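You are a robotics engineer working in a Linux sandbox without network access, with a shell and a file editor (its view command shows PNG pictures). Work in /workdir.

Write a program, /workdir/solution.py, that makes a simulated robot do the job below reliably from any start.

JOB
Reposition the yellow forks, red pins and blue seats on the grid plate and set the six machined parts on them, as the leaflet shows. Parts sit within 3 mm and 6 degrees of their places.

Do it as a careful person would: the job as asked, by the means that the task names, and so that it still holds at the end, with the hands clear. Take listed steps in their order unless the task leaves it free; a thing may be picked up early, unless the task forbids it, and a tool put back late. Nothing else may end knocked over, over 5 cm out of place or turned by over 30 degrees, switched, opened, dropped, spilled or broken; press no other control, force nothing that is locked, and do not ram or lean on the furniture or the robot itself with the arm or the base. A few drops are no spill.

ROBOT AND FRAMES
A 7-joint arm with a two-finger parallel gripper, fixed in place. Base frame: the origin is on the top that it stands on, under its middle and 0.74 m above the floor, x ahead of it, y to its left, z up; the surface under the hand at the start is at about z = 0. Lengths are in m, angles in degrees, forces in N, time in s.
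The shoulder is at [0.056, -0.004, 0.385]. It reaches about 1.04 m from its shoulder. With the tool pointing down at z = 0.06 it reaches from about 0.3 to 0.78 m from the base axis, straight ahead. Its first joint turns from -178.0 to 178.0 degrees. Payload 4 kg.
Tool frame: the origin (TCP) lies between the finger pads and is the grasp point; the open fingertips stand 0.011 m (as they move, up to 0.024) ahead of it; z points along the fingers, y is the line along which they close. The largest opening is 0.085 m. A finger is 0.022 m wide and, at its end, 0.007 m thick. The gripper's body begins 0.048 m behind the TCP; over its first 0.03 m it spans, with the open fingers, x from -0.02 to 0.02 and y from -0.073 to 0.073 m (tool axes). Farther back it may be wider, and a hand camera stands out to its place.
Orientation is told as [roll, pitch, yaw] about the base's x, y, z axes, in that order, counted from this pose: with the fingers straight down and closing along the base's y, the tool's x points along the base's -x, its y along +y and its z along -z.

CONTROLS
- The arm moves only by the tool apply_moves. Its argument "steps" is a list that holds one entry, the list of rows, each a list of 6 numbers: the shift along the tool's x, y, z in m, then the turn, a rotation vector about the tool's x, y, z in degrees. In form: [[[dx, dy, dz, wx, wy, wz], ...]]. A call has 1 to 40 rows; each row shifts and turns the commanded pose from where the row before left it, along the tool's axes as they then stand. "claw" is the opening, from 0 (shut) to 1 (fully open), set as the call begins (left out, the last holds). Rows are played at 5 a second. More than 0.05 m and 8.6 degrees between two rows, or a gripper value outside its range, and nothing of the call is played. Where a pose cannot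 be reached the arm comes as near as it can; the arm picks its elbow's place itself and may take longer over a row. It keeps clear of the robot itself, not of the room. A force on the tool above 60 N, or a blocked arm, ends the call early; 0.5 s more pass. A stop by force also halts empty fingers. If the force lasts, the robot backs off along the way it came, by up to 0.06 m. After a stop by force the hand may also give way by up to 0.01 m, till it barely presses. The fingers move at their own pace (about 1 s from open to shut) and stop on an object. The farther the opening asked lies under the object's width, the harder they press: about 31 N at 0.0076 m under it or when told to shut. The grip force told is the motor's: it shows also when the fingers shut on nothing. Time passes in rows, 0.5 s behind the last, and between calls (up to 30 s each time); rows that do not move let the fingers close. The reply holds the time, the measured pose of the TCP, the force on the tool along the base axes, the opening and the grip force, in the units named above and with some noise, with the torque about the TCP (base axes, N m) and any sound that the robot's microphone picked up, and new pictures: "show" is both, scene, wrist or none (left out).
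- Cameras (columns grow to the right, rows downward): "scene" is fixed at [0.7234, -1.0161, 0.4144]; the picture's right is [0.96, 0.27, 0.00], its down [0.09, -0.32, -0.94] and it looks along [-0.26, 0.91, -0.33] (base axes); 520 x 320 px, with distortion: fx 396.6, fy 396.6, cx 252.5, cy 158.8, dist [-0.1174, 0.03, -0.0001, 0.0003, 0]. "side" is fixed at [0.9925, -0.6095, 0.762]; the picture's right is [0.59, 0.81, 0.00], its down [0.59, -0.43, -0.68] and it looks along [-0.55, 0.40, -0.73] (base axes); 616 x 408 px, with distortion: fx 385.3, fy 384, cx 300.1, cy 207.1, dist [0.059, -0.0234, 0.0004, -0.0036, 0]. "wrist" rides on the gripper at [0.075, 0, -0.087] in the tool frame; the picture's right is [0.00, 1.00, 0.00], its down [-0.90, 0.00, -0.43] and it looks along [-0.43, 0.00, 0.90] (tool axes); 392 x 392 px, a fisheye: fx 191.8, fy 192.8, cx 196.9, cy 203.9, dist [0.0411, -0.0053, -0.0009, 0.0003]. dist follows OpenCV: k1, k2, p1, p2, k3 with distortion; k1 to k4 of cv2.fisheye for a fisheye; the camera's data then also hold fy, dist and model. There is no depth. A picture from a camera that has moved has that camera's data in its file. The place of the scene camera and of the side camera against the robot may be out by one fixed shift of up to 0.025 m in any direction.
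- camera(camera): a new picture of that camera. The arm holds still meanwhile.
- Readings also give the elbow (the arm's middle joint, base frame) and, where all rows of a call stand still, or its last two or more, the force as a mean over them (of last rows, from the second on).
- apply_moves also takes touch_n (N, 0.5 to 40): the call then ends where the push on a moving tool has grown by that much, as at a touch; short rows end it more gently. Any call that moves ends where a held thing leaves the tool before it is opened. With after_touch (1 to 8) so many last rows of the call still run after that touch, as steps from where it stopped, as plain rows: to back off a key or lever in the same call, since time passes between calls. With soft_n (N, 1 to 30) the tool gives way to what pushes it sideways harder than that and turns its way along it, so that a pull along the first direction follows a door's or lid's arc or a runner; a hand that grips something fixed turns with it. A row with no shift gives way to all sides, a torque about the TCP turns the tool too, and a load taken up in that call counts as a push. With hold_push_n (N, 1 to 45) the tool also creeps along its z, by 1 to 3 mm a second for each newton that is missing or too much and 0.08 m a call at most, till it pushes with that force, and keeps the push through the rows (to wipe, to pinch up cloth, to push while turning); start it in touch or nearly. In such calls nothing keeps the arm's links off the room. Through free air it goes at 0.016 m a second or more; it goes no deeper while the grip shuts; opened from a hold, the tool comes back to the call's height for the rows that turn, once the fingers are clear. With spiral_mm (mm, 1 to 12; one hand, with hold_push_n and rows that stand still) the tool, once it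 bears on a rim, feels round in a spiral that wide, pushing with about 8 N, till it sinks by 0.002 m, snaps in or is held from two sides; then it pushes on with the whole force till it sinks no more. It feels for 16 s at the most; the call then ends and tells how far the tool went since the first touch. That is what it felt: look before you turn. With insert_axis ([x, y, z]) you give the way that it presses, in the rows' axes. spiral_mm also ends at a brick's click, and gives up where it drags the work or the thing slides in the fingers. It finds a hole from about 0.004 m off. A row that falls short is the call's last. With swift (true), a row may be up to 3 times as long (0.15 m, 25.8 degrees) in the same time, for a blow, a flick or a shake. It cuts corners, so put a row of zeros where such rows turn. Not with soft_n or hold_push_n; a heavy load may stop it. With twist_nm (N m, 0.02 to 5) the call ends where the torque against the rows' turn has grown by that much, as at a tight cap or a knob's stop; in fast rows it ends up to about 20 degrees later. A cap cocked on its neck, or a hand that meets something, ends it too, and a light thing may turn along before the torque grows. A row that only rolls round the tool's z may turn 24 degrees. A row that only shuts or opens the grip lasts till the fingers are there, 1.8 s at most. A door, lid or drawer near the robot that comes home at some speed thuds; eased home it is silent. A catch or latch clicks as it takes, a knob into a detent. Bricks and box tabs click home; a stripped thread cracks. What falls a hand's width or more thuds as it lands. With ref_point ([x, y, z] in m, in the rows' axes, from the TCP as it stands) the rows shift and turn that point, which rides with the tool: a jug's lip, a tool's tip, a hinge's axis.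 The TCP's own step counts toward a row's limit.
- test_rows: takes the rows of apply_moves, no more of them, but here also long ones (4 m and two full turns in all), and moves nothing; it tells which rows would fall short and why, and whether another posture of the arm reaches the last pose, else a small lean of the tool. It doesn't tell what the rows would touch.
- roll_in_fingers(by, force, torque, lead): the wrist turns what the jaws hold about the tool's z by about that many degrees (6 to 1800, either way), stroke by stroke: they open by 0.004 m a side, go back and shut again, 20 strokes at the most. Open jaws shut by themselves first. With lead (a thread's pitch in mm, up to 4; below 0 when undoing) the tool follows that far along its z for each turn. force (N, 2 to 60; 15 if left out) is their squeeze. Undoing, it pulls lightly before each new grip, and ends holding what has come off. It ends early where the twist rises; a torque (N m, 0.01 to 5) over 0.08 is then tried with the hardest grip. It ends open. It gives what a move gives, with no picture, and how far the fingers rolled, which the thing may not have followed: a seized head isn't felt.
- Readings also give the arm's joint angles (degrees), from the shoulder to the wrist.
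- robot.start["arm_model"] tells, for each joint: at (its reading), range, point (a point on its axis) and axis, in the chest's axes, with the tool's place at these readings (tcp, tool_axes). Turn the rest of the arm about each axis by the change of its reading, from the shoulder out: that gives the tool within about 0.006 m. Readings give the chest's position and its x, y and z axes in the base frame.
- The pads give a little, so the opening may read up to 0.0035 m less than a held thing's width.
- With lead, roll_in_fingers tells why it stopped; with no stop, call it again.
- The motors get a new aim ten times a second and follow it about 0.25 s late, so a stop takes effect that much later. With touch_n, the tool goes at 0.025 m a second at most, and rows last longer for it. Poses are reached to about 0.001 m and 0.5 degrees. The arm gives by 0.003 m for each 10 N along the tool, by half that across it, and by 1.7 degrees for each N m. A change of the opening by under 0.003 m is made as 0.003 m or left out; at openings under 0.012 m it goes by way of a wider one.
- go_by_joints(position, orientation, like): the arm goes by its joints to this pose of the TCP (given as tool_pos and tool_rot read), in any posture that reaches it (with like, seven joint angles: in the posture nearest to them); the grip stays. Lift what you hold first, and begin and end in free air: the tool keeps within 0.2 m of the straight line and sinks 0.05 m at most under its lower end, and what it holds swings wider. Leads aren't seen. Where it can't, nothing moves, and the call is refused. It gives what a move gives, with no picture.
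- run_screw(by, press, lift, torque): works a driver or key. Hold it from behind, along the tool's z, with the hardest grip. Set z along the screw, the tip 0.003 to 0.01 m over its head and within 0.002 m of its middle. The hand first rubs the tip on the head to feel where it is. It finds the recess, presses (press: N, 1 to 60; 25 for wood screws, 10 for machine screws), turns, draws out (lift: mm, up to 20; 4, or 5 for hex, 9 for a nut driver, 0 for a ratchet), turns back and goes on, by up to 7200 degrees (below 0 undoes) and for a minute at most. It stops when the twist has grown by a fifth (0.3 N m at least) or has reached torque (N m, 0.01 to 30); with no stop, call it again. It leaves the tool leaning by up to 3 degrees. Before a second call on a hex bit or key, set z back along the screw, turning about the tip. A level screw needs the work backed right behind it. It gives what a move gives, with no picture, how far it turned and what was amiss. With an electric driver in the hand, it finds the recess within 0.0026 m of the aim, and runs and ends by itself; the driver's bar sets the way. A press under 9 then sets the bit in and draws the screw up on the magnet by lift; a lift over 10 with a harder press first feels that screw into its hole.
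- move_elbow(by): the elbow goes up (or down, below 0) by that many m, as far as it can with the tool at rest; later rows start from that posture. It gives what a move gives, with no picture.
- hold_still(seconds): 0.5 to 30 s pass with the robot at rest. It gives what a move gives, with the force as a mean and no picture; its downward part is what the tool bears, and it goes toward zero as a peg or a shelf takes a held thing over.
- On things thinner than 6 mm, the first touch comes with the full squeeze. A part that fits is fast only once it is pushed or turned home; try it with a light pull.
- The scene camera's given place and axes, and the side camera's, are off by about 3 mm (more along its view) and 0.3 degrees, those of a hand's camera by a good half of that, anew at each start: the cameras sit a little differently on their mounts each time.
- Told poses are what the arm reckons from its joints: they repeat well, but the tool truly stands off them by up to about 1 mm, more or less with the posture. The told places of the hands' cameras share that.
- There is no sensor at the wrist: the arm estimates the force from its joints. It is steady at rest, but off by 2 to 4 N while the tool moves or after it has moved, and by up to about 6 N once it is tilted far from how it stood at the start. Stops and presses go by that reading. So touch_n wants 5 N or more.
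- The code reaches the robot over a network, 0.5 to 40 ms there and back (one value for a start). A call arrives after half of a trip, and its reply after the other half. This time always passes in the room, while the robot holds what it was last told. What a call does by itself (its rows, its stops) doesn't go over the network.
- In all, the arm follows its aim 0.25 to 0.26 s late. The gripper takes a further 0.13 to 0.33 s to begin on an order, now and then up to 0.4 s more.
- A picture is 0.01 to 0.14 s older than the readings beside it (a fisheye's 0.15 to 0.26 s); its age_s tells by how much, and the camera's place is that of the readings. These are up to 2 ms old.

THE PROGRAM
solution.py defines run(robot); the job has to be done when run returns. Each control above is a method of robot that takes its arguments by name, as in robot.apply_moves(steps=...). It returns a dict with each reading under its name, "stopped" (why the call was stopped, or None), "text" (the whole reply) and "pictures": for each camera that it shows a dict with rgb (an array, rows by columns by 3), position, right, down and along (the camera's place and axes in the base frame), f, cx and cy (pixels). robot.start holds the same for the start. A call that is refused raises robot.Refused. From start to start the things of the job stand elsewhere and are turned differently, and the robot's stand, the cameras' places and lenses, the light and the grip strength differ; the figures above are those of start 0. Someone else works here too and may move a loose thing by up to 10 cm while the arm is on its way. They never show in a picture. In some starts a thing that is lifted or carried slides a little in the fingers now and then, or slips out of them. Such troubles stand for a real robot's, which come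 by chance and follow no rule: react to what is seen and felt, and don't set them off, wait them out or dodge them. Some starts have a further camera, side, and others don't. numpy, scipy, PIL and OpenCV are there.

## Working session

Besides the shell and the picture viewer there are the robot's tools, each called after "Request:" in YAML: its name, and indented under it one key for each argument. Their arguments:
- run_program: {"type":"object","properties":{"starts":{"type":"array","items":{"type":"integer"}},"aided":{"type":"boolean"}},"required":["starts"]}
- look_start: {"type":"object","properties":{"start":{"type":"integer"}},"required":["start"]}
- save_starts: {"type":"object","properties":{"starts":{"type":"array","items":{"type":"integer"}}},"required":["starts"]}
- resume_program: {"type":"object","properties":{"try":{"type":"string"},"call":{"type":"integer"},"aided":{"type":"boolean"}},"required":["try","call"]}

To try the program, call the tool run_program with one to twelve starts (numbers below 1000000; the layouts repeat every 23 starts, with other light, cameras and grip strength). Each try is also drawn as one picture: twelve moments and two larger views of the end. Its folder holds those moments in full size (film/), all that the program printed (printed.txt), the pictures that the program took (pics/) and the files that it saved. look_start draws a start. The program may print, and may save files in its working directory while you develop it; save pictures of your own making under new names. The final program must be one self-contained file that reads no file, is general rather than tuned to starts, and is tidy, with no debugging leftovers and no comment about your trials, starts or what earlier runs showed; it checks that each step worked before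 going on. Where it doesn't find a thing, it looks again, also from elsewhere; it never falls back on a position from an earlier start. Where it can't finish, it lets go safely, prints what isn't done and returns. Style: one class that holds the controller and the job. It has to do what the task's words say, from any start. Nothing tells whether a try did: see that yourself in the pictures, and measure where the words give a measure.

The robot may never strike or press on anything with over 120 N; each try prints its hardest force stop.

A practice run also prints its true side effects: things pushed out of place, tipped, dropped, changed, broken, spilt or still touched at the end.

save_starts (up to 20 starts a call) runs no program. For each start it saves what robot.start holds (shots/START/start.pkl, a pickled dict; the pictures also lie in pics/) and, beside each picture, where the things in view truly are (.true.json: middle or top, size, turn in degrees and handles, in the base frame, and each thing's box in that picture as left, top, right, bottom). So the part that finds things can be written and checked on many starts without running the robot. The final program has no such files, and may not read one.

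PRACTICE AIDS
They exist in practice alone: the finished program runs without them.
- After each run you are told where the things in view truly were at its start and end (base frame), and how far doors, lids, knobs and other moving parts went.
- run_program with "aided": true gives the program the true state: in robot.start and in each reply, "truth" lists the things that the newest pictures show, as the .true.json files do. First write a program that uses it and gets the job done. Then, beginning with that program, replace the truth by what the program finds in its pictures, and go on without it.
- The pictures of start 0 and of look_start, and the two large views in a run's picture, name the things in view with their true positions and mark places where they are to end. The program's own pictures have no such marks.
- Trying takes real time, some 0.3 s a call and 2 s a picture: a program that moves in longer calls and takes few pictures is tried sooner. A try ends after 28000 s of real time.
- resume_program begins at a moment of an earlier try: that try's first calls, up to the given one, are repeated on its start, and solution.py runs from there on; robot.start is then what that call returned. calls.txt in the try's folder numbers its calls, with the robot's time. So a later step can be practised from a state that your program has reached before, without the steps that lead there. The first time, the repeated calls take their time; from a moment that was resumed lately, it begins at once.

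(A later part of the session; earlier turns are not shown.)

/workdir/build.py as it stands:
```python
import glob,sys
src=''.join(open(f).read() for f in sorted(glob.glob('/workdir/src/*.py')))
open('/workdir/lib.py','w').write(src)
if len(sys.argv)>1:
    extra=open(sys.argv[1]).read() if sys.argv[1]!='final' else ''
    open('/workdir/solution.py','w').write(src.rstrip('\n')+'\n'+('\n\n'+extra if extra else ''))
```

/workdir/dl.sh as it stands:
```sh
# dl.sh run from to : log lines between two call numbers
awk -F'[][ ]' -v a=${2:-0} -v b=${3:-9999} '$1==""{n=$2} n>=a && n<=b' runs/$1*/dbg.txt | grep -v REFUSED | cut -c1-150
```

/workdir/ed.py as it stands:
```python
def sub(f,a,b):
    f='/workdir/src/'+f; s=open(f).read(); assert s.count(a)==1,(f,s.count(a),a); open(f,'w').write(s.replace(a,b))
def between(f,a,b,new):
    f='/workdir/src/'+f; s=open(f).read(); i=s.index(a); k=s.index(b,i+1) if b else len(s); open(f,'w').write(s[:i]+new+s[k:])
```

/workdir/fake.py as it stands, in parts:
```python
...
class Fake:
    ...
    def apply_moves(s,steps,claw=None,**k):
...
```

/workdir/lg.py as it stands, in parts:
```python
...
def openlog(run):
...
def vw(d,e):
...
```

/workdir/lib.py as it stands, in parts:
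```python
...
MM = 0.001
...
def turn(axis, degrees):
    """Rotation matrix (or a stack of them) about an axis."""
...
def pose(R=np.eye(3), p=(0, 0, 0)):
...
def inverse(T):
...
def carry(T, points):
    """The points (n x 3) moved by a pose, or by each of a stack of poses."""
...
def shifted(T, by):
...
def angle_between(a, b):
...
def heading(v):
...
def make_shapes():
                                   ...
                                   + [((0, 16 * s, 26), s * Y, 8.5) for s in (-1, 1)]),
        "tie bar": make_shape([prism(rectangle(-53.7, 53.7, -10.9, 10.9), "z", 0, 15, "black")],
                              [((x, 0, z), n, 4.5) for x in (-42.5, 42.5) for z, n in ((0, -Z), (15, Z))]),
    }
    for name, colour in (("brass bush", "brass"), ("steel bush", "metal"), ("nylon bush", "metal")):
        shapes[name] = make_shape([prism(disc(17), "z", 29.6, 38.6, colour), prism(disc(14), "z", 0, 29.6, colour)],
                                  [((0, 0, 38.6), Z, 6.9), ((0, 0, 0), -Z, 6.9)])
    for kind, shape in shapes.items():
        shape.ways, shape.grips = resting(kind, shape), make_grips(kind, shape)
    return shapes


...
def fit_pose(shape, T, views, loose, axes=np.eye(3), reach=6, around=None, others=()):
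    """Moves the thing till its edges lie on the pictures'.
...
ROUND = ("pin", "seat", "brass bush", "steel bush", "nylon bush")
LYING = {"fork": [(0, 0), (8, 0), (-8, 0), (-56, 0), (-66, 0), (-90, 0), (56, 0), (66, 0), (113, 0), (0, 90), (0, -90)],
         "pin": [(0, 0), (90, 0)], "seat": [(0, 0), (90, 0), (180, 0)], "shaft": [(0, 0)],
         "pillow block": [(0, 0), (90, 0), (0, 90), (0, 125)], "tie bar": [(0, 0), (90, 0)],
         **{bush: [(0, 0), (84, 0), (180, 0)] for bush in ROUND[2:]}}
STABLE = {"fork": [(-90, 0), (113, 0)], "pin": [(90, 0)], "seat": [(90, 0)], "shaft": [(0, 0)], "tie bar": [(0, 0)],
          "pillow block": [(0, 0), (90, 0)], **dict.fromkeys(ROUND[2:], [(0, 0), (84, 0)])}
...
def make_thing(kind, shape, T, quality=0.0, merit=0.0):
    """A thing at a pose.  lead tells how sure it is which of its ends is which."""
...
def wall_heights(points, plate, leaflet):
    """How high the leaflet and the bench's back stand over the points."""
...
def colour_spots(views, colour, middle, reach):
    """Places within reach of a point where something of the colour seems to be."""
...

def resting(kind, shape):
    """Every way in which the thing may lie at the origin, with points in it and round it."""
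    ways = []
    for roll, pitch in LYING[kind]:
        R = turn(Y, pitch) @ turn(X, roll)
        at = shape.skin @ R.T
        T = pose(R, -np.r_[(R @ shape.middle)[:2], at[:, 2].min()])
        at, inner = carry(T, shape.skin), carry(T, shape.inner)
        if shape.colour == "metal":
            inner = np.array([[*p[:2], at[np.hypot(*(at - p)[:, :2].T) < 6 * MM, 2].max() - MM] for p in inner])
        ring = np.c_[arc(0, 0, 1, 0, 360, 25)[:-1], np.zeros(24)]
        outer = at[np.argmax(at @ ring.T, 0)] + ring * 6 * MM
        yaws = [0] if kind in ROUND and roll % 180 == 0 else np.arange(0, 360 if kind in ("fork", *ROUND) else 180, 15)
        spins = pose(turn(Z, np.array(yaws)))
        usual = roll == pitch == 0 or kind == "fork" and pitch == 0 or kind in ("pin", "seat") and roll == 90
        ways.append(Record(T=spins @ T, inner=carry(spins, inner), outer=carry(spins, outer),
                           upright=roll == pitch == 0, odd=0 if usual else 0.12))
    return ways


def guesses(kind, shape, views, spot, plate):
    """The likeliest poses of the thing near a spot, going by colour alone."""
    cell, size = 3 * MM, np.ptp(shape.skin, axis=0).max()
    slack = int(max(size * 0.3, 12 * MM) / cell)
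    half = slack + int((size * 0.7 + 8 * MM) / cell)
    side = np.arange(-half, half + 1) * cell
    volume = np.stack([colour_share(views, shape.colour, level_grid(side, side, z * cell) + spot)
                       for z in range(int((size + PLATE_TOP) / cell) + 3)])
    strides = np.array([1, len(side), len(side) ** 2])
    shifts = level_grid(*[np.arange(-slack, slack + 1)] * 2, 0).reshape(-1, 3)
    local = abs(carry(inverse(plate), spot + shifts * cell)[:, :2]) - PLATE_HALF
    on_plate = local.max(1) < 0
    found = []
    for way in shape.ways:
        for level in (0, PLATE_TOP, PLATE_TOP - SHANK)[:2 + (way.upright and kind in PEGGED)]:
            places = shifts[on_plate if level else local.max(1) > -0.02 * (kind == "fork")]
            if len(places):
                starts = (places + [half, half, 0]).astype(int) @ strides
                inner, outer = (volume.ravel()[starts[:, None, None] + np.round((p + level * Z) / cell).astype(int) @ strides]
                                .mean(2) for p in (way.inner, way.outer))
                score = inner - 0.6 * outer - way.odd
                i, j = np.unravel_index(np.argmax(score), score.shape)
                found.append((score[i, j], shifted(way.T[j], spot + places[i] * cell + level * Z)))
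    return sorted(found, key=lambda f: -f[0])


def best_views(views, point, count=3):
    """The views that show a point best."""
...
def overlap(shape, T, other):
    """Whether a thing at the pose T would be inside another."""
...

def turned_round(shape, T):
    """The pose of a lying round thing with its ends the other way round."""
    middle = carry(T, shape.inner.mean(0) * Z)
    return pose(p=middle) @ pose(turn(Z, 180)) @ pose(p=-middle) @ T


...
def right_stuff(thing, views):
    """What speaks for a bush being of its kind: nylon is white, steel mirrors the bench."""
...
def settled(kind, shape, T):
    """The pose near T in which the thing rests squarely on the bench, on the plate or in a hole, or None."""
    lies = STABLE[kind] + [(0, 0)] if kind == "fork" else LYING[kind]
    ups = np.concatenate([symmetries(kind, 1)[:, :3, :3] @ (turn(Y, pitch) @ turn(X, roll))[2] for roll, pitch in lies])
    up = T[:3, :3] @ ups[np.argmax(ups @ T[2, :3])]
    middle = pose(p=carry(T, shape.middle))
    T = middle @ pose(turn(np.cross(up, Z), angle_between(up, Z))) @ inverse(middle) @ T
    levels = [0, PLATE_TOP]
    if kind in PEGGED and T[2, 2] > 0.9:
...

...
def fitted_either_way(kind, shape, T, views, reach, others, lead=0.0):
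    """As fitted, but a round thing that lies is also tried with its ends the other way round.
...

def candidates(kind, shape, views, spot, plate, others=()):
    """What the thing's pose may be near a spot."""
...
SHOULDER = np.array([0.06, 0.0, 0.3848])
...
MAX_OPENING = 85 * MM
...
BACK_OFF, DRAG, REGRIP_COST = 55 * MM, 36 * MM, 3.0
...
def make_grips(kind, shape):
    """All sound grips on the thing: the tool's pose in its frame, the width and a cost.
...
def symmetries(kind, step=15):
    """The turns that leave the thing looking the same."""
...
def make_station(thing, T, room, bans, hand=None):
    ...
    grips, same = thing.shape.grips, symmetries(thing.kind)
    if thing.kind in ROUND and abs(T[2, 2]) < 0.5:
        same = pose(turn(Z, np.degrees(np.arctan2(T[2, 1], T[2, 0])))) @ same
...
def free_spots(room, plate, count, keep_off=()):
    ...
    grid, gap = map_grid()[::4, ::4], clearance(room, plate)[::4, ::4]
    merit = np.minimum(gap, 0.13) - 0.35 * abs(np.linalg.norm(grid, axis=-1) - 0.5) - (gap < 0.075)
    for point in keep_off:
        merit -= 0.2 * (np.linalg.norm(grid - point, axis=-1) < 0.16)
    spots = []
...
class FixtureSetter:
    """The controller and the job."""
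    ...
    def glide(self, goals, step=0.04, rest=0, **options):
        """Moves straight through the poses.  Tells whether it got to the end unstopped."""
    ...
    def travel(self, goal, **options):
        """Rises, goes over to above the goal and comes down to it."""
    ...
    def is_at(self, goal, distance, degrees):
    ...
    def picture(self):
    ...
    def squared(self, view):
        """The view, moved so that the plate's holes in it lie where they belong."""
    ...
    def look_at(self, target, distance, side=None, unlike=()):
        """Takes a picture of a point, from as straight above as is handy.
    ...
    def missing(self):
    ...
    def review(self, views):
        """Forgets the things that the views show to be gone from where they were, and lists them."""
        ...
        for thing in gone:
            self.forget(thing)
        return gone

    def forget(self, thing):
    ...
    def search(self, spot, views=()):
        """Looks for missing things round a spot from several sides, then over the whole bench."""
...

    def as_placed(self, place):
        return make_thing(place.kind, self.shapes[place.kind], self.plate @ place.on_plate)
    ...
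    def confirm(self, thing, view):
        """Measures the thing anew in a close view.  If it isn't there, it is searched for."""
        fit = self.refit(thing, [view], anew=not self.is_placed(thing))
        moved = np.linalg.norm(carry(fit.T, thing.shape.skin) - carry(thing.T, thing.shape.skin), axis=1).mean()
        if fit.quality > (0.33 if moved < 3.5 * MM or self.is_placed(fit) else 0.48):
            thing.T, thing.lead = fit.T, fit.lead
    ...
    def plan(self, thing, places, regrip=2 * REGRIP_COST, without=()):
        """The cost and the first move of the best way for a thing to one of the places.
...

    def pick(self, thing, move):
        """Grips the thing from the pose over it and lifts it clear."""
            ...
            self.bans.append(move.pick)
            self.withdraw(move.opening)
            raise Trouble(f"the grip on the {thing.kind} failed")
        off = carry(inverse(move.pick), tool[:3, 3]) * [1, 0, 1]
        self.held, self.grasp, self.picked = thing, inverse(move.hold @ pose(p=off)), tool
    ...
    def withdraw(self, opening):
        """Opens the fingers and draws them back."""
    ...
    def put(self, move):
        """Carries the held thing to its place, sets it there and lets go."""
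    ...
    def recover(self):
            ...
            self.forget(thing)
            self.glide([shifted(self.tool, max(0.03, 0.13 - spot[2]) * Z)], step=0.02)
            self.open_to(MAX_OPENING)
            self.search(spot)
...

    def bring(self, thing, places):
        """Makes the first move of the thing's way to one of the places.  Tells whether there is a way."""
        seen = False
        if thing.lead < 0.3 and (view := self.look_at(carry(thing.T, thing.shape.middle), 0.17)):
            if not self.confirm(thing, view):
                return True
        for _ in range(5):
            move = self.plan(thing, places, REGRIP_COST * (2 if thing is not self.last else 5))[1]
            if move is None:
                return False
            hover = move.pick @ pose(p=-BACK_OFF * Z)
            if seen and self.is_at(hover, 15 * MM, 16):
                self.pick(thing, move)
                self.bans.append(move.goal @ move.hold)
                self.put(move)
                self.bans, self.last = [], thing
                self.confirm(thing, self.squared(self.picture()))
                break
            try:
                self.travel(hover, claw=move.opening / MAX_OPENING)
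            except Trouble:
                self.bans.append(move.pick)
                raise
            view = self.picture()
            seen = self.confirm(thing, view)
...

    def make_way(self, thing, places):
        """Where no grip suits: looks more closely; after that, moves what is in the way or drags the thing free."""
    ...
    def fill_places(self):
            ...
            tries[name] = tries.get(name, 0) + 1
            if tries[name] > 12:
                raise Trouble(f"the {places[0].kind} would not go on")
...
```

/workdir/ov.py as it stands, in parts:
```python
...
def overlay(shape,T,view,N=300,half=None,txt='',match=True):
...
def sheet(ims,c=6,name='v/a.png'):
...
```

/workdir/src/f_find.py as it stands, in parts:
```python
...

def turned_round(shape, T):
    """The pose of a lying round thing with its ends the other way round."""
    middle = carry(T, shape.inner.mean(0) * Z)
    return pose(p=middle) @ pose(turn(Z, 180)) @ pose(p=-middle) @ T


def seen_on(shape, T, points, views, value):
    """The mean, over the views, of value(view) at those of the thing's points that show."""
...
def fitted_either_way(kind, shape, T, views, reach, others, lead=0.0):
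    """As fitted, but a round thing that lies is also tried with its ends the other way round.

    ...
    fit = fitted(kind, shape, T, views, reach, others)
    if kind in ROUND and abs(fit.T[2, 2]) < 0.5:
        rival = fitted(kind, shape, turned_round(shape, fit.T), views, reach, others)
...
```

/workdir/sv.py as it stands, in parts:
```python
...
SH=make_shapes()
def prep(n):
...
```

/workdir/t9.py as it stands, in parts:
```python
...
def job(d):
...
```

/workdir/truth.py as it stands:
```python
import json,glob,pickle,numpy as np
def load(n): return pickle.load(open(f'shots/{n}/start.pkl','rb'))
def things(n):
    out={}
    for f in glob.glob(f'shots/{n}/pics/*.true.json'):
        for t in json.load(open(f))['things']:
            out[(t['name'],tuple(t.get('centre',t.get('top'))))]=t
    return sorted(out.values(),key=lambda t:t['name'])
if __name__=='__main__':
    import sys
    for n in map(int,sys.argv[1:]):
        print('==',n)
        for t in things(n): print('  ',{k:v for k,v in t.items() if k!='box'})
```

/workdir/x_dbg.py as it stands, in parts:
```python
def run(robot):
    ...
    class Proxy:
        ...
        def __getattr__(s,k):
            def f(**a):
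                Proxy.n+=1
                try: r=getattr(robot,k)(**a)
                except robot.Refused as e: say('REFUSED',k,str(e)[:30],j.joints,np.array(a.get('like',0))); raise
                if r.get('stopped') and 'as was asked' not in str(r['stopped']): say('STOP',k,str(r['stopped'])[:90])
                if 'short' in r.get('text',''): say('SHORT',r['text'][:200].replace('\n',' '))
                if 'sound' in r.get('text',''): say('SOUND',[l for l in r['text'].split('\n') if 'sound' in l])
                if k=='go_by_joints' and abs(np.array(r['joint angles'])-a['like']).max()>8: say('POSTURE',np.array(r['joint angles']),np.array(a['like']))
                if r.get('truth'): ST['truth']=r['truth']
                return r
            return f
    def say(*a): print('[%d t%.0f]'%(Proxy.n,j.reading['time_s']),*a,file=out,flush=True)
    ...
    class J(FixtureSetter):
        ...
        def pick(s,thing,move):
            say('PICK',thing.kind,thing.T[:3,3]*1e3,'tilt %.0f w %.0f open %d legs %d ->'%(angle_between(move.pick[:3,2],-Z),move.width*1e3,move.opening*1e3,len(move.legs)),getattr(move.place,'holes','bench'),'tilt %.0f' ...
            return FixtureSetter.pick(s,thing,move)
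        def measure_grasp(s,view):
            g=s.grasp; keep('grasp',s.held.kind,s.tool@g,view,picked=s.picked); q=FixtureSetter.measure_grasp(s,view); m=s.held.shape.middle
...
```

```bash
cd /workdir && export OMP_NUM_THREADS=1 OPENBLAS_NUM_THREADS=1 && cp -r src cache/src_ctx4 && cat > e1.py <<'E'
from ed import *
sub('f_find.py','''"pin": [(0, 0), (90, 0)], "seat": [(0, 0), (90, 0), (180, 0)], "shaft": [(0, 0)],
         "pillow block": [(0, 0), (90, 0), (0, 90), (0, 125)],''','''"pin": [(0, 0), (90, 0)], "seat": [(0, 0), (43, 0), (90, 0), (180, 0)], "shaft": [(0, 0)],
         "pillow block": [(0, 0), (90, 0), (180, 0), (0, 125)],''')
between('f_find.py','def resting(','        R = turn(Y, pitch)','''def up_in(kind, roll, pitch):
    """Which way is up in the frame of a thing that lies so, with all the ways that come to the same."""
    return symmetries(kind, 1)[:, :3, :3] @ (turn(Y, pitch) @ turn(X, roll))[2]


def leanings(kind):
    """Rolls and pitches, evenly spread, that come near to every way in which the thing could be propped up."""
    lies = list(LYING[kind])
    ups = np.concatenate([up_in(kind, *lie) for lie in lies])
    for pitch, roll in itertools.product(sorted(range(-90, 91, 6), key=abs), range(0, 360, 6)):
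        up = (turn(Y, pitch) @ turn(X, roll))[2]
        if angle_between(ups, up).min() > 19:
            lies.append((roll, pitch))
            ups = np.r_[ups, up_in(kind, roll, pitch)]
    return lies


def resting(kind, shape, lies):
    """The thing at the origin in each of these ways and at every heading, with points in it and round it."""
    ways = []
    for roll, pitch in lies:
''')
sub('f_find.py','''        yaws = [0] if kind in ROUND and roll % 180 == 0 else np.arange(0, 360 if kind in ("fork", *ROUND) else 180, 15)
        spins = pose(turn(Z, np.array(yaws)))
''','''        level = roll % 180 == pitch == 0
        spins = pose(turn(Z, np.arange(0, 360 if kind == "fork" or not level else 1 if kind in ROUND else 180, 15)))
''')
sub('f_find.py','def guesses(kind, shape, views, spot, plate):','def guesses(kind, shape, views, spot, plate, propped):')
sub('f_find.py','    for way in shape.ways:\n        for level','    for way in shape.leanings if propped else shape.ways:\n        for level')
sub('f_find.py','-0.02 * (kind == "fork")]','-0.02 * (propped or kind == "fork")]')
sub('f_find.py','''    lies = STABLE[kind] + [(0, 0)] if kind == "fork" else LYING[kind]
    ups = np.concatenate([symmetries(kind, 1)[:, :3, :3] @ (turn(Y, pitch) @ turn(X, roll))[2] for roll, pitch in lies])
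''','''    ups = np.concatenate([up_in(kind, *lie) for lie in (STABLE[kind] + [(0, 0)] if kind == "fork" else LYING[kind])])
''')
between('f_find.py','def candidates(',None,'''def candidates(kind, shape, views, spot, plate, others, propped=False):
    """What the thing's pose may be near a spot, if it lies in a usual way or if it is propped up anyhow."""
    views = best_views(views, spot + 0.025 * Z, 4)
    options = guesses(kind, shape, views, spot, plate, propped) if views else []
    found = []
    for score, T in options[:8 if propped or kind == "fork" else 3]:
        if score > max(0.25, options[0][0] - 0.22):
            if propped:
                T = fit_pose(shape, T, views[:3], (5, 5, 3, 10, 10, 10), others=others)[0]
            fit = fitted_either_way(kind, shape, T, views[:3], 4 if len(views) > 1 else 6, others)
            fit.colour = score + right_stuff(fit, views[:3]) - 0.08 * propped
            found += [fit] * (fit.quality > (0.42 if propped else 0.3))
    return found


def recognise(shapes, wanted, known, views, plate, leaflet, middle, reach):
    """Finds the wanted things (a list of kinds) within reach of a point, apart from the known ones."""
    found = []
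    for kinds in (("pin", "seat", "fork"), ("shaft",), ("brass bush",), ("tie bar", "pillow block"), ROUND[3:]):
        options = []
        for kind in sorted(set(kinds) & set(wanted)):
            for spot in colour_spots(views, shapes[kind].colour, middle, reach):
                taken = any(np.hypot(*(carry(t.T, t.shape.inner) - spot)[:, :2].T).min() < 12 * MM for t in known + found)
                if not taken and wall_heights(spot, plate, leaflet) < 0.02:
                    others = [(t.shape, t.T) for t in known if np.linalg.norm(t.T[:3, 3] - spot) < 0.1]
                    for propped in (False, True)[:1 + (len(wanted) < 5)]:
                        options += candidates(kind, shapes[kind], views, spot, plate, others, propped)
        for option in sorted(options, key=lambda o: -o.merit - o.colour):
            needed = sum(t.kind == option.kind for t in found) < wanted.count(option.kind)
            if needed and option.merit + option.colour > 0.8 \\
                    and not any(overlap(option.shape, option.T, t) for t in known + found):
                found.append(option)
    return found


''')
sub('b_shapes.py','''        shape.ways, shape.grips = resting(kind, shape), make_grips(kind, shape)
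''','''        shape.ways, shape.leanings = (resting(kind, shape, lies) for lies in (LYING[kind], leanings(kind)))
        shape.grips = make_grips(kind, shape)
''')
sub('h_plan.py','if thing.kind in ROUND and abs(T[2, 2]) < 0.5:','if thing.kind in ROUND and abs(T[2, 2]) < 0.98:')
sub('h_plan.py','''- 0.5) - (gap < 0.075)
''','''- 0.5) - (gap < 0.075)
    merit -= 0.006 * np.maximum(abs(heading(grid - SHOULDER)) - 65, 0)
''')
between('l_job.py','    def bring(','    def make_way','''    def bring(self, thing, places):
        """Makes the first move of the thing's way to one of the places.  Tells whether there is a way."""
        if thing.lead < 0.3 and (view := self.look_at(carry(thing.T, thing.shape.middle), 0.17)):
            if not self.confirm(thing, view):
                return True
        for looks in range(5):
            move = self.plan(thing, places, REGRIP_COST * (2 if thing is not self.last else 5))[1]
            if move is None:
                return False
            if not (looks and self.is_at(move.pick @ pose(p=-BACK_OFF * Z), 15 * MM, 16)):
                planned = thing.T
                if not self.hover(thing, move):
                    break
                if looks < 2 or mean_shift(thing.shape, planned, thing.T) > 2.5 * MM:
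                    continue
            self.pick(thing, move)
            self.bans.append(move.goal @ move.hold)
            self.put(move)
            self.bans, self.last = [], thing
            self.confirm(thing, self.squared(self.picture()))
            break
        return True

''')
sub('l_job.py','''    def pick(self, thing, move):''','''    def hover(self, thing, move):
        """Goes to just short of a grip and looks.  Tells whether the thing and its neighbours are still there."""
        try:
            self.travel(move.pick @ pose(p=-BACK_OFF * Z), claw=move.opening / MAX_OPENING)
        except Trouble:
            self.bans.append(move.pick)
            raise
        view = self.picture()
        if not self.confirm(thing, view):
            return False
        gone = self.review([view])
        if gone:
            self.search(carry(gone[0].T, gone[0].shape.middle), [view])
        return not gone

    def pick(self, thing, move):''')
sub('l_job.py','''            self.withdraw(move.opening)
            raise''','''            self.withdraw(move.opening)
            self.find_anew(thing)
            raise''')
sub('l_job.py','''        self.forget(thing)
        self.search(carry(thing.T, thing.shape.middle))
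''','''        self.find_anew(thing)
''')
sub('k_ctl.py','''        self.forget(thing)
        self.search(carry(thing.T, thing.shape.middle), [view])
        return False''','''        self.find_anew(thing, [view])
        return False''')
sub('k_ctl.py','''    def as_placed(''','''    def find_anew(self, thing, views=()):
        self.forget(thing)
        self.search(carry(thing.T, thing.shape.middle), views)

    def as_placed(''')
sub('k_ctl.py','''        moved = np.linalg.norm(carry(fit.T, thing.shape.skin) - carry(thing.T, thing.shape.skin), axis=1).mean()
        if fit.quality > (0.33 if moved < 3.5 * MM or''','''        if fit.quality > (0.33 if mean_shift(thing.shape, thing.T, fit.T) < 3.5 * MM or''')
sub('f_find.py','def turned_round(','''def mean_shift(shape, A, B):
    """How far, on the whole, a thing moves from one pose to another."""
    return np.linalg.norm(carry(A, shape.skin) - carry(B, shape.skin), axis=1).mean()


def turned_round(''')
sub('l_job.py','''            self.glide([shifted(self.tool, max(0.03, 0.13 - spot[2]) * Z)], step=0.02)
''','''            above = shifted(self.tool, max(0.03, 0.13 - spot[2]) * Z)
            if not self.glide([above], step=0.02):
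                self.glide([above], step=0.02)
''')
sub('l_job.py','tries[name] > 12','tries[name] > 24')
E
python3 e1.py && python3 build.py x_dbg.py && cat ov.py | head -30; python3 - <<'E'
import time; t=time.time()
from lib import *
S=make_shapes(); print(time.time()-t,{k:(len(s.ways),len(s.leanings)) for k,s in S.items()}); print(leanings('pin'),leanings('shaft'))
E
```

```text
from lib import *
import pickle
np.set_printoptions(precision=4,suppress=True,linewidth=170)
def overlay(shape,T,view,N=300,half=None,txt='',match=True):
    c=carry(T,shape.middle); ext=np.ptp(shape.edges[:,0],axis=0).max()
    u=project(view,c); h=(half or ext*0.68)/np.linalg.norm(c-view.T[:3,3])*view.f[0]*1.1; k=N/2/h
    im=cv2.warpAffine(view.rgb[...,::-1].copy(),np.array([[k,0,N/2-k*u[0]],[0,k,N/2-k*u[1]]]),(N,N),flags=cv2.INTER_CUBIC)
    im=(255*(im/255.)**0.7).astype(np.uint8)
    m=match_edges(shape,T,view,1.5)
    for p,w,mn,o in zip(m.pixels,m.weight,m.main,m.off):
        q=((p-u)*k+N/2)*16; col=(255,0,255) if mn else (255,255,0)
        if mn and (w<0.5 or abs(o)>0.8): col=(0,0,255)
        cv2.circle(im,tuple(q.astype(int)),16,col,-1,cv2.LINE_AA,4)
    cv2.putText(im,txt,(3,14),0,0.45,(255,255,255),1); return im
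def sheet(ims,c=6,name='v/a.png'):
    ims=list(ims)
    while len(ims)%c: ims.append(ims[0]*0)
    cv2.imwrite(name,np.vstack([np.hstack(ims[i:i+c]) for i in range(0,len(ims),c)]))
NAME={'yellow fork':'fork','red locating pin':'pin','blue seat':'seat','brass shaft':'shaft','black tie bar':'tie bar'}
7.383758783340454 {'fork': (11, 87), 'pin': (2, 8), 'seat': (4, 9), 'shaft': (1, 8), 'pillow block': (4, 45), 'tie bar': (2, 24), 'brass bush': (3, 8), 'steel bush': (3, 8), 'nylon bush': (3, 8)}
[(0, 0), (90, 0), (24, 0), (48, 0), (114, 0), (138, 0), (162, 0), (66, -18)] [(0, 0), (24, 0), (12, -18), (48, -18), (30, -30), (0, -36), (12, -54), (30, -72)]
```

```bash
cd /workdir && export OMP_NUM_THREADS=1 OPENBLAS_NUM_THREADS=1 && sed -n 8,40p sv.py; cat > t30.py <<'E'
# replay recognise on logged pictures: t30.py run kind n1 n2 ...
from t9 import *
import time
run,kind=sys.argv[1:3]; ns=list(map(int,sys.argv[3:]))
d=openlog(run); j=job(d); es=[e for e in d['log'] if e['tag']=='pic' and e['n'] in ns]; print([e['n'] for e in d['log'] if e['tag']=='pic' and ns[0]-10<e['n']<ns[-1]+10])
views=[j.squared(vw(d,e)) for e in es]; j.things=[make_thing(k,SH[k],T) for k,T in es[-1]['things']]; print(j.missing())
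tt=[t for t in es[-1]['truth'] if 'centre' in t and kind.split()[-1] in t['name']]
print([(np.array(t['centre']).round(3),t['tilt']) for t in tt])
c=views[-1].T[:3,3]; t0=time.time()
F=recognise(SH,j.missing(),j.things,views,j.plate,j.leaflet,c*[1,1,0],0.25); print(time.time()-t0)
for f in F: print(f.kind,carry(f.T,f.shape.middle).round(3),'tilt %.0f q %.2f m %.2f c %.2f'%(angle_between(f.T[:3,2],Z),f.quality,f.merit,f.colour))
if F: sheet([overlay(f.shape,f.T,v,250) for f in F for v in views[:4]],4)
E
python3 t30.py 018_start20 seat 196 198 200; sh dl.sh 018_start20 196 215 | head
```

```text
    f=f'cache/sv{n}.pkl'
    if not os.path.exists(f):
        pl,vs=raw(n)
        p=next((T for T in map(find_plate,vs) if T is not None),None)
        pl2,mount=calibrate(vs,pl if p is None else p)
        os.makedirs('cache',exist_ok=True); pickle.dump((pl2,mount,p is None),open(f,'wb'))
    pl,mount,miss=pickle.load(open(f,'rb')); _,vs=raw(n)
    for v in vs: v.T=v.told@mount
    return pl,vs,mount
SH=make_shapes()
def prep(n):
    pl,vs,mount=loadsv(n); w=white_balance(vs,pl)
    for v in vs: classify(v,w)
    lf=find_leaflet(vs,pl)
    for v in vs: weigh(v,pl,lf)
    return pl,vs,lf
def tr(n): return [dict(t,kind=NAME.get(t['name'],t['name'])) for t in truth_things(n) if NAME.get(t['name'],t['name']) in COUNTS]
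[188, 194, 196, 200, 202, 204, 209]
['seat']
[(array([0.33 , 0.185, 0.025]), 0), (array([0.39 , 0.125, 0.025]), 0), (array([0.603, 0.376, 0.016]), 43)]
1.3960306644439697
seat [0.602 0.385 0.025] tilt 138 q 0.71 m 0.52 c 0.69
[196 t356] confirm seat q 0.28 moved 3.6 1.1 err [-1.3  3.5  1.5] tilt 0/43  
[196 t356] forget seat [601.3 383.   -0.3]
[196 t356] SEARCH ['seat']
```

```bash
cd /workdir && export OMP_NUM_THREADS=1 OPENBLAS_NUM_THREADS=1 && cat >> t30.py <<'E'
    
if F:
  spot=carry(F[0].T,F[0].shape.middle)*[1,1,0]; ims=[]
  for pr in (False,True):
    print([('%.2f %.0f'%(s,angle_between(T[:3,2],Z))) for s,T in guesses(kind,SH[kind],views,spot,j.plate,pr)[:9]])
    for f in candidates(kind,SH[kind],views,spot,j.plate,(),pr): print(pr,carry(f.T,f.shape.middle).round(3),'tilt %.0f q %.2f m %.2f c %.2f'%(angle_between(f.T[:3,2],Z),f.quality,f.merit,f.colour))
E
rm -f v/a.png; python3 t30.py 018_start20 seat 196 200 202
```

```text
[188, 194, 196, 200, 202, 204, 209, 211]
['seat']
[(array([0.33 , 0.185, 0.025]), 0), (array([0.39 , 0.125, 0.025]), 0), (array([0.603, 0.376, 0.016]), 43)]
1.229731559753418
seat [0.603 0.385 0.025] tilt 138 q 0.72 m 0.51 c 0.71
['0.92 90', '0.82 0', '0.77 43', '0.58 180']
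False [0.607 0.383 0.019] tilt 90 q 0.31 m 0.16 c 0.92
['0.92 90', '0.82 0', '0.81 114', '0.80 24', '0.80 138', '0.79 158', '0.78 66', '0.77 43', '0.58 180']
True [0.603 0.385 0.025] tilt 138 q 0.72 m 0.51 c 0.72
True [0.604 0.379 0.026] tilt 158 q 0.46 m 0.32 c 0.71
```

View /workdir/v/a.png

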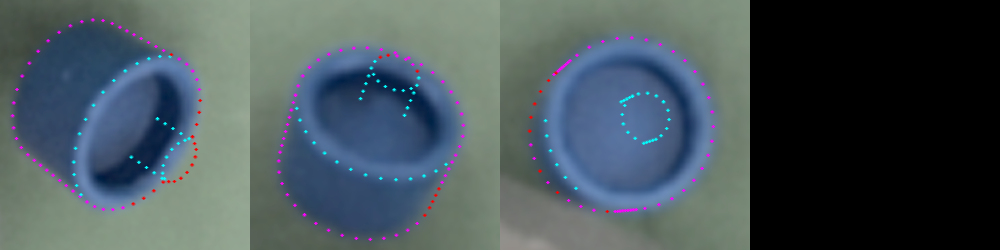

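```bash
cd /workdir && export OMP_NUM_THREADS=1 OPENBLAS_NUM_THREADS=1 && cat > e1.py <<'E'
from ed import *
between('f_find.py','def turned_round(','def seen_on','''def turned_round(shape, T):
    """The pose of a round thing that lies or leans with its ends the other way round."""
    middle = pose(p=carry(T, shape.inner.mean(0) * Z))
    return middle @ pose(turn(Z if abs(T[2, 2]) < 0.2 else np.cross(T[:3, 2], Z), 180)) @ inverse(middle) @ T


''')
sub('f_find.py','if kind in ROUND and abs(fit.T[2, 2]) < 0.5:','if kind in ROUND and abs(fit.T[2, 2]) < 0.96:')
sub('f_find.py','a round thing that lies is also','a round thing that lies or leans is also')
E
python3 e1.py; python3 - <<'E'
s=open('/workdir/x_dbg.py').read()
s=s.replace("""                Proxy.n+=1
""","""                Proxy.n+=1
                if DROP and k=='apply_moves' and j.held is not None and ST.get('drop') is not None:
                    rows=a['steps'][0]; ST['drop']-=len(rows)
                    if ST['drop']<=0:
                        cut=len(rows)+ST['drop']; ST['drop']=None
                        if cut>0: Proxy.n+=1; robot.apply_moves(**dict(a,steps=[rows[:cut]]))
                        r=robot.apply_moves(steps=[[[0.0]*6]],claw=min(1,j.opening/0.085+0.12)); r=robot.apply_moves(steps=[[[0.0]*6]],claw=0.0); Proxy.n+=1
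                        say('DROPPED',j.held.kind,np.array(r['tool_pos'])*1e3); return dict(r,stopped='the held thing left the tool')
""").replace("""            return FixtureSetter.pick(s,thing,move)
""","""            ST['drop']=None; FixtureSetter.pick(s,thing,move)
            if DROP and RNG.random()<DROP: ST['drop']=int(RNG.integers(1,20))
""").replace("ST={}","ST={}; DROP=0; RNG=np.random.default_rng(int(abs(robot.start['tool_pos'][0])*1e4)+1)")
open('/workdir/x_dbg.py','w').write(s)
E
python3 build.py x_dbg.py; python3 t30.py 018_start20 seat 196 200 202; cat t3.py; sed -n 1,200p runs/018_start20/calls.txt | tail -3
```

```text
[188, 194, 196, 200, 202, 204, 209, 211]
['seat']
[(array([0.33 , 0.185, 0.025]), 0), (array([0.39 , 0.125, 0.025]), 0), (array([0.603, 0.376, 0.016]), 43)]
1.6707680225372314
seat [0.604 0.377 0.017] tilt 43 q 0.70 m 0.70 c 0.71
['0.92 90', '0.82 0', '0.77 43', '0.59 180']
False [0.607 0.383 0.019] tilt 90 q 0.32 m 0.16 c 0.92
False [0.604 0.377 0.017] tilt 43 q 0.71 m 0.71 c 0.77
['0.92 90', '0.82 0', '0.80 114', '0.80 24', '0.80 158', '0.79 138', '0.77 43', '0.77 66', '0.59 180']
True [0.604 0.377 0.017] tilt 43 q 0.70 m 0.70 c 0.71
True [0.604 0.377 0.017] tilt 43 q 0.71 m 0.71 c 0.69
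from sv import *
import time,sys
for n in map(int,sys.argv[1:]):
    pl,vs,lf=prep(n); t0=time.time()
    F=recognise(SH,[k for k,c in COUNTS.items() for _ in range(c)],[],vs,pl,lf,pl[:3,3],0.6)
    pickle.dump((pl,lf,[(f.kind,f.T) for f in F]),open(f'cache/f{n}.pkl','wb'))
    out='%d: %d found %.1fs minq %.2f minmerit %.2f'%(n,len(F),time.time()-t0,min(f.quality for f in F),min(f.merit for f in F))
    for t in tr(n):
        near=[f for f in F if f.kind==t['kind'] and np.linalg.norm(carry(f.T,f.shape.middle)-t['centre'])<0.03]
        if not near: out+='\n   MISS %s'%t; continue
        f=near[0]; e=(carry(f.T,f.shape.middle)-t['centre'])*1e3; tl=angle_between(f.T[:3,2],Z)
        if np.linalg.norm(e)>3 or abs(tl-t['tilt'])>6: out+='\n   bad %s %s tilt %d/%d err %s q %.2f m %.2f'%(f.kind,t['centre'],tl,t['tilt'],e.round(),f.quality,f.merit)
    print(out)
198 362.4 s apply_moves
199 362.4 s camera
200 366.3 s apply_moves
```

```bash
cd /workdir && export OMP_NUM_THREADS=1 OPENBLAS_NUM_THREADS=1; (python3 t3.py $(seq 0 11) > o1 2>&1 &  python3 t3.py $(seq 12 22) > o2 2>&1; wait); cat o1 o2 | cut -c1-130; (python3 t19.py 12 9 > o1 2>&1 & python3 t19.py 7 4 > o2 2>&1; wait); cat o1 o2
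```

```text
0: 15 found 8.2s minq 0.63 minmerit 0.61
1: 15 found 8.1s minq 0.68 minmerit 0.68
2: 15 found 6.9s minq 0.58 minmerit 0.58
3: 15 found 7.2s minq 0.47 minmerit 0.47
   bad seat [0.339, 0.069, 0.018] tilt 43/0 err [-4. -5. -1.] q 0.47 m 0.47
4: 15 found 7.5s minq 0.60 minmerit 0.65
5: 15 found 8.0s minq 0.47 minmerit 0.54
6: 15 found 9.1s minq 0.49 minmerit 0.52
7: 15 found 7.5s minq 0.53 minmerit 0.55
8: 15 found 8.0s minq 0.62 minmerit 0.62
9: 15 found 8.8s minq 0.57 minmerit 0.64
   bad fork [0.98, 0.1, 0.018] tilt 90/90 err [-3. -0.  4.] q 0.57 m 0.64
10: 15 found 8.6s minq 0.56 minmerit 0.56
11: 15 found 7.7s minq 0.61 minmerit 0.61
12: 15 found 8.3s minq 0.53 minmerit 0.50
   bad seat [0.266, 0.047, 0.019] tilt 90/90 err [  2. -13.  -0.] q 0.59 m 0.78
13: 15 found 7.4s minq 0.65 minmerit 0.65
14: 15 found 8.1s minq 0.64 minmerit 0.64
15: 15 found 8.1s minq 0.65 minmerit 0.64
16: 15 found 7.2s minq 0.62 minmerit 0.65
17: 15 found 7.3s minq 0.60 minmerit 0.62
   bad pin [0.537, 0.472, 0.012] tilt 90/90 err [ 1. -5. -0.] q 0.60 m 0.76
18: 15 found 7.9s minq 0.51 minmerit 0.51
19: 15 found 6.7s minq 0.55 minmerit 0.55
20: 15 found 7.6s minq 0.54 minmerit 0.50
21: 15 found 6.9s minq 0.61 minmerit 0.61
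22: 15 found 9.3s minq 0.52 minmerit 0.52
12 picks 16 vias 0 sim 349 cpu 13
9 picks 18 vias 0 sim 345 cpu 16
7 picks 17 vias 0 sim 368 cpu 16
4 picks 18 vias 0 sim 405 cpu 19
```

```bash
cd /workdir && export OMP_NUM_THREADS=1 OPENBLAS_NUM_THREADS=1 && cat > t31.py <<'E'
from sv import *
pl,vs,lf=prep(3); spot=np.array([0.339,0.069,0]); kind='seat'; v3=best_views(vs,spot+0.025*Z,4)
print([('%.2f %.0f'%(s,angle_between(T[:3,2],Z))) for s,T in guesses(kind,SH[kind],v3,spot,pl,False)[:9]])
F=candidates(kind,SH[kind],vs,spot,pl,())
for f in F: print(carry(f.T,f.shape.middle).round(3),'tilt %.0f q %.2f m %.2f c %.2f'%(angle_between(f.T[:3,2],Z),f.quality,f.merit,f.colour))
sheet([overlay(f.shape,f.T,v,220) for f in F[:2] for v in v3[:3]],3)
E
rm -f v/a.png; python3 t31.py
```

```text
['0.85 90', '0.72 43', '0.72 0', '0.57 180']
[0.336 0.066 0.019] tilt 90 q 0.40 m 0.20 c 0.85
[0.335 0.064 0.017] tilt 43 q 0.46 m 0.46 c 0.72
[0.339 0.07  0.018] tilt 0 q 0.54 m 0.47 c 0.72
```

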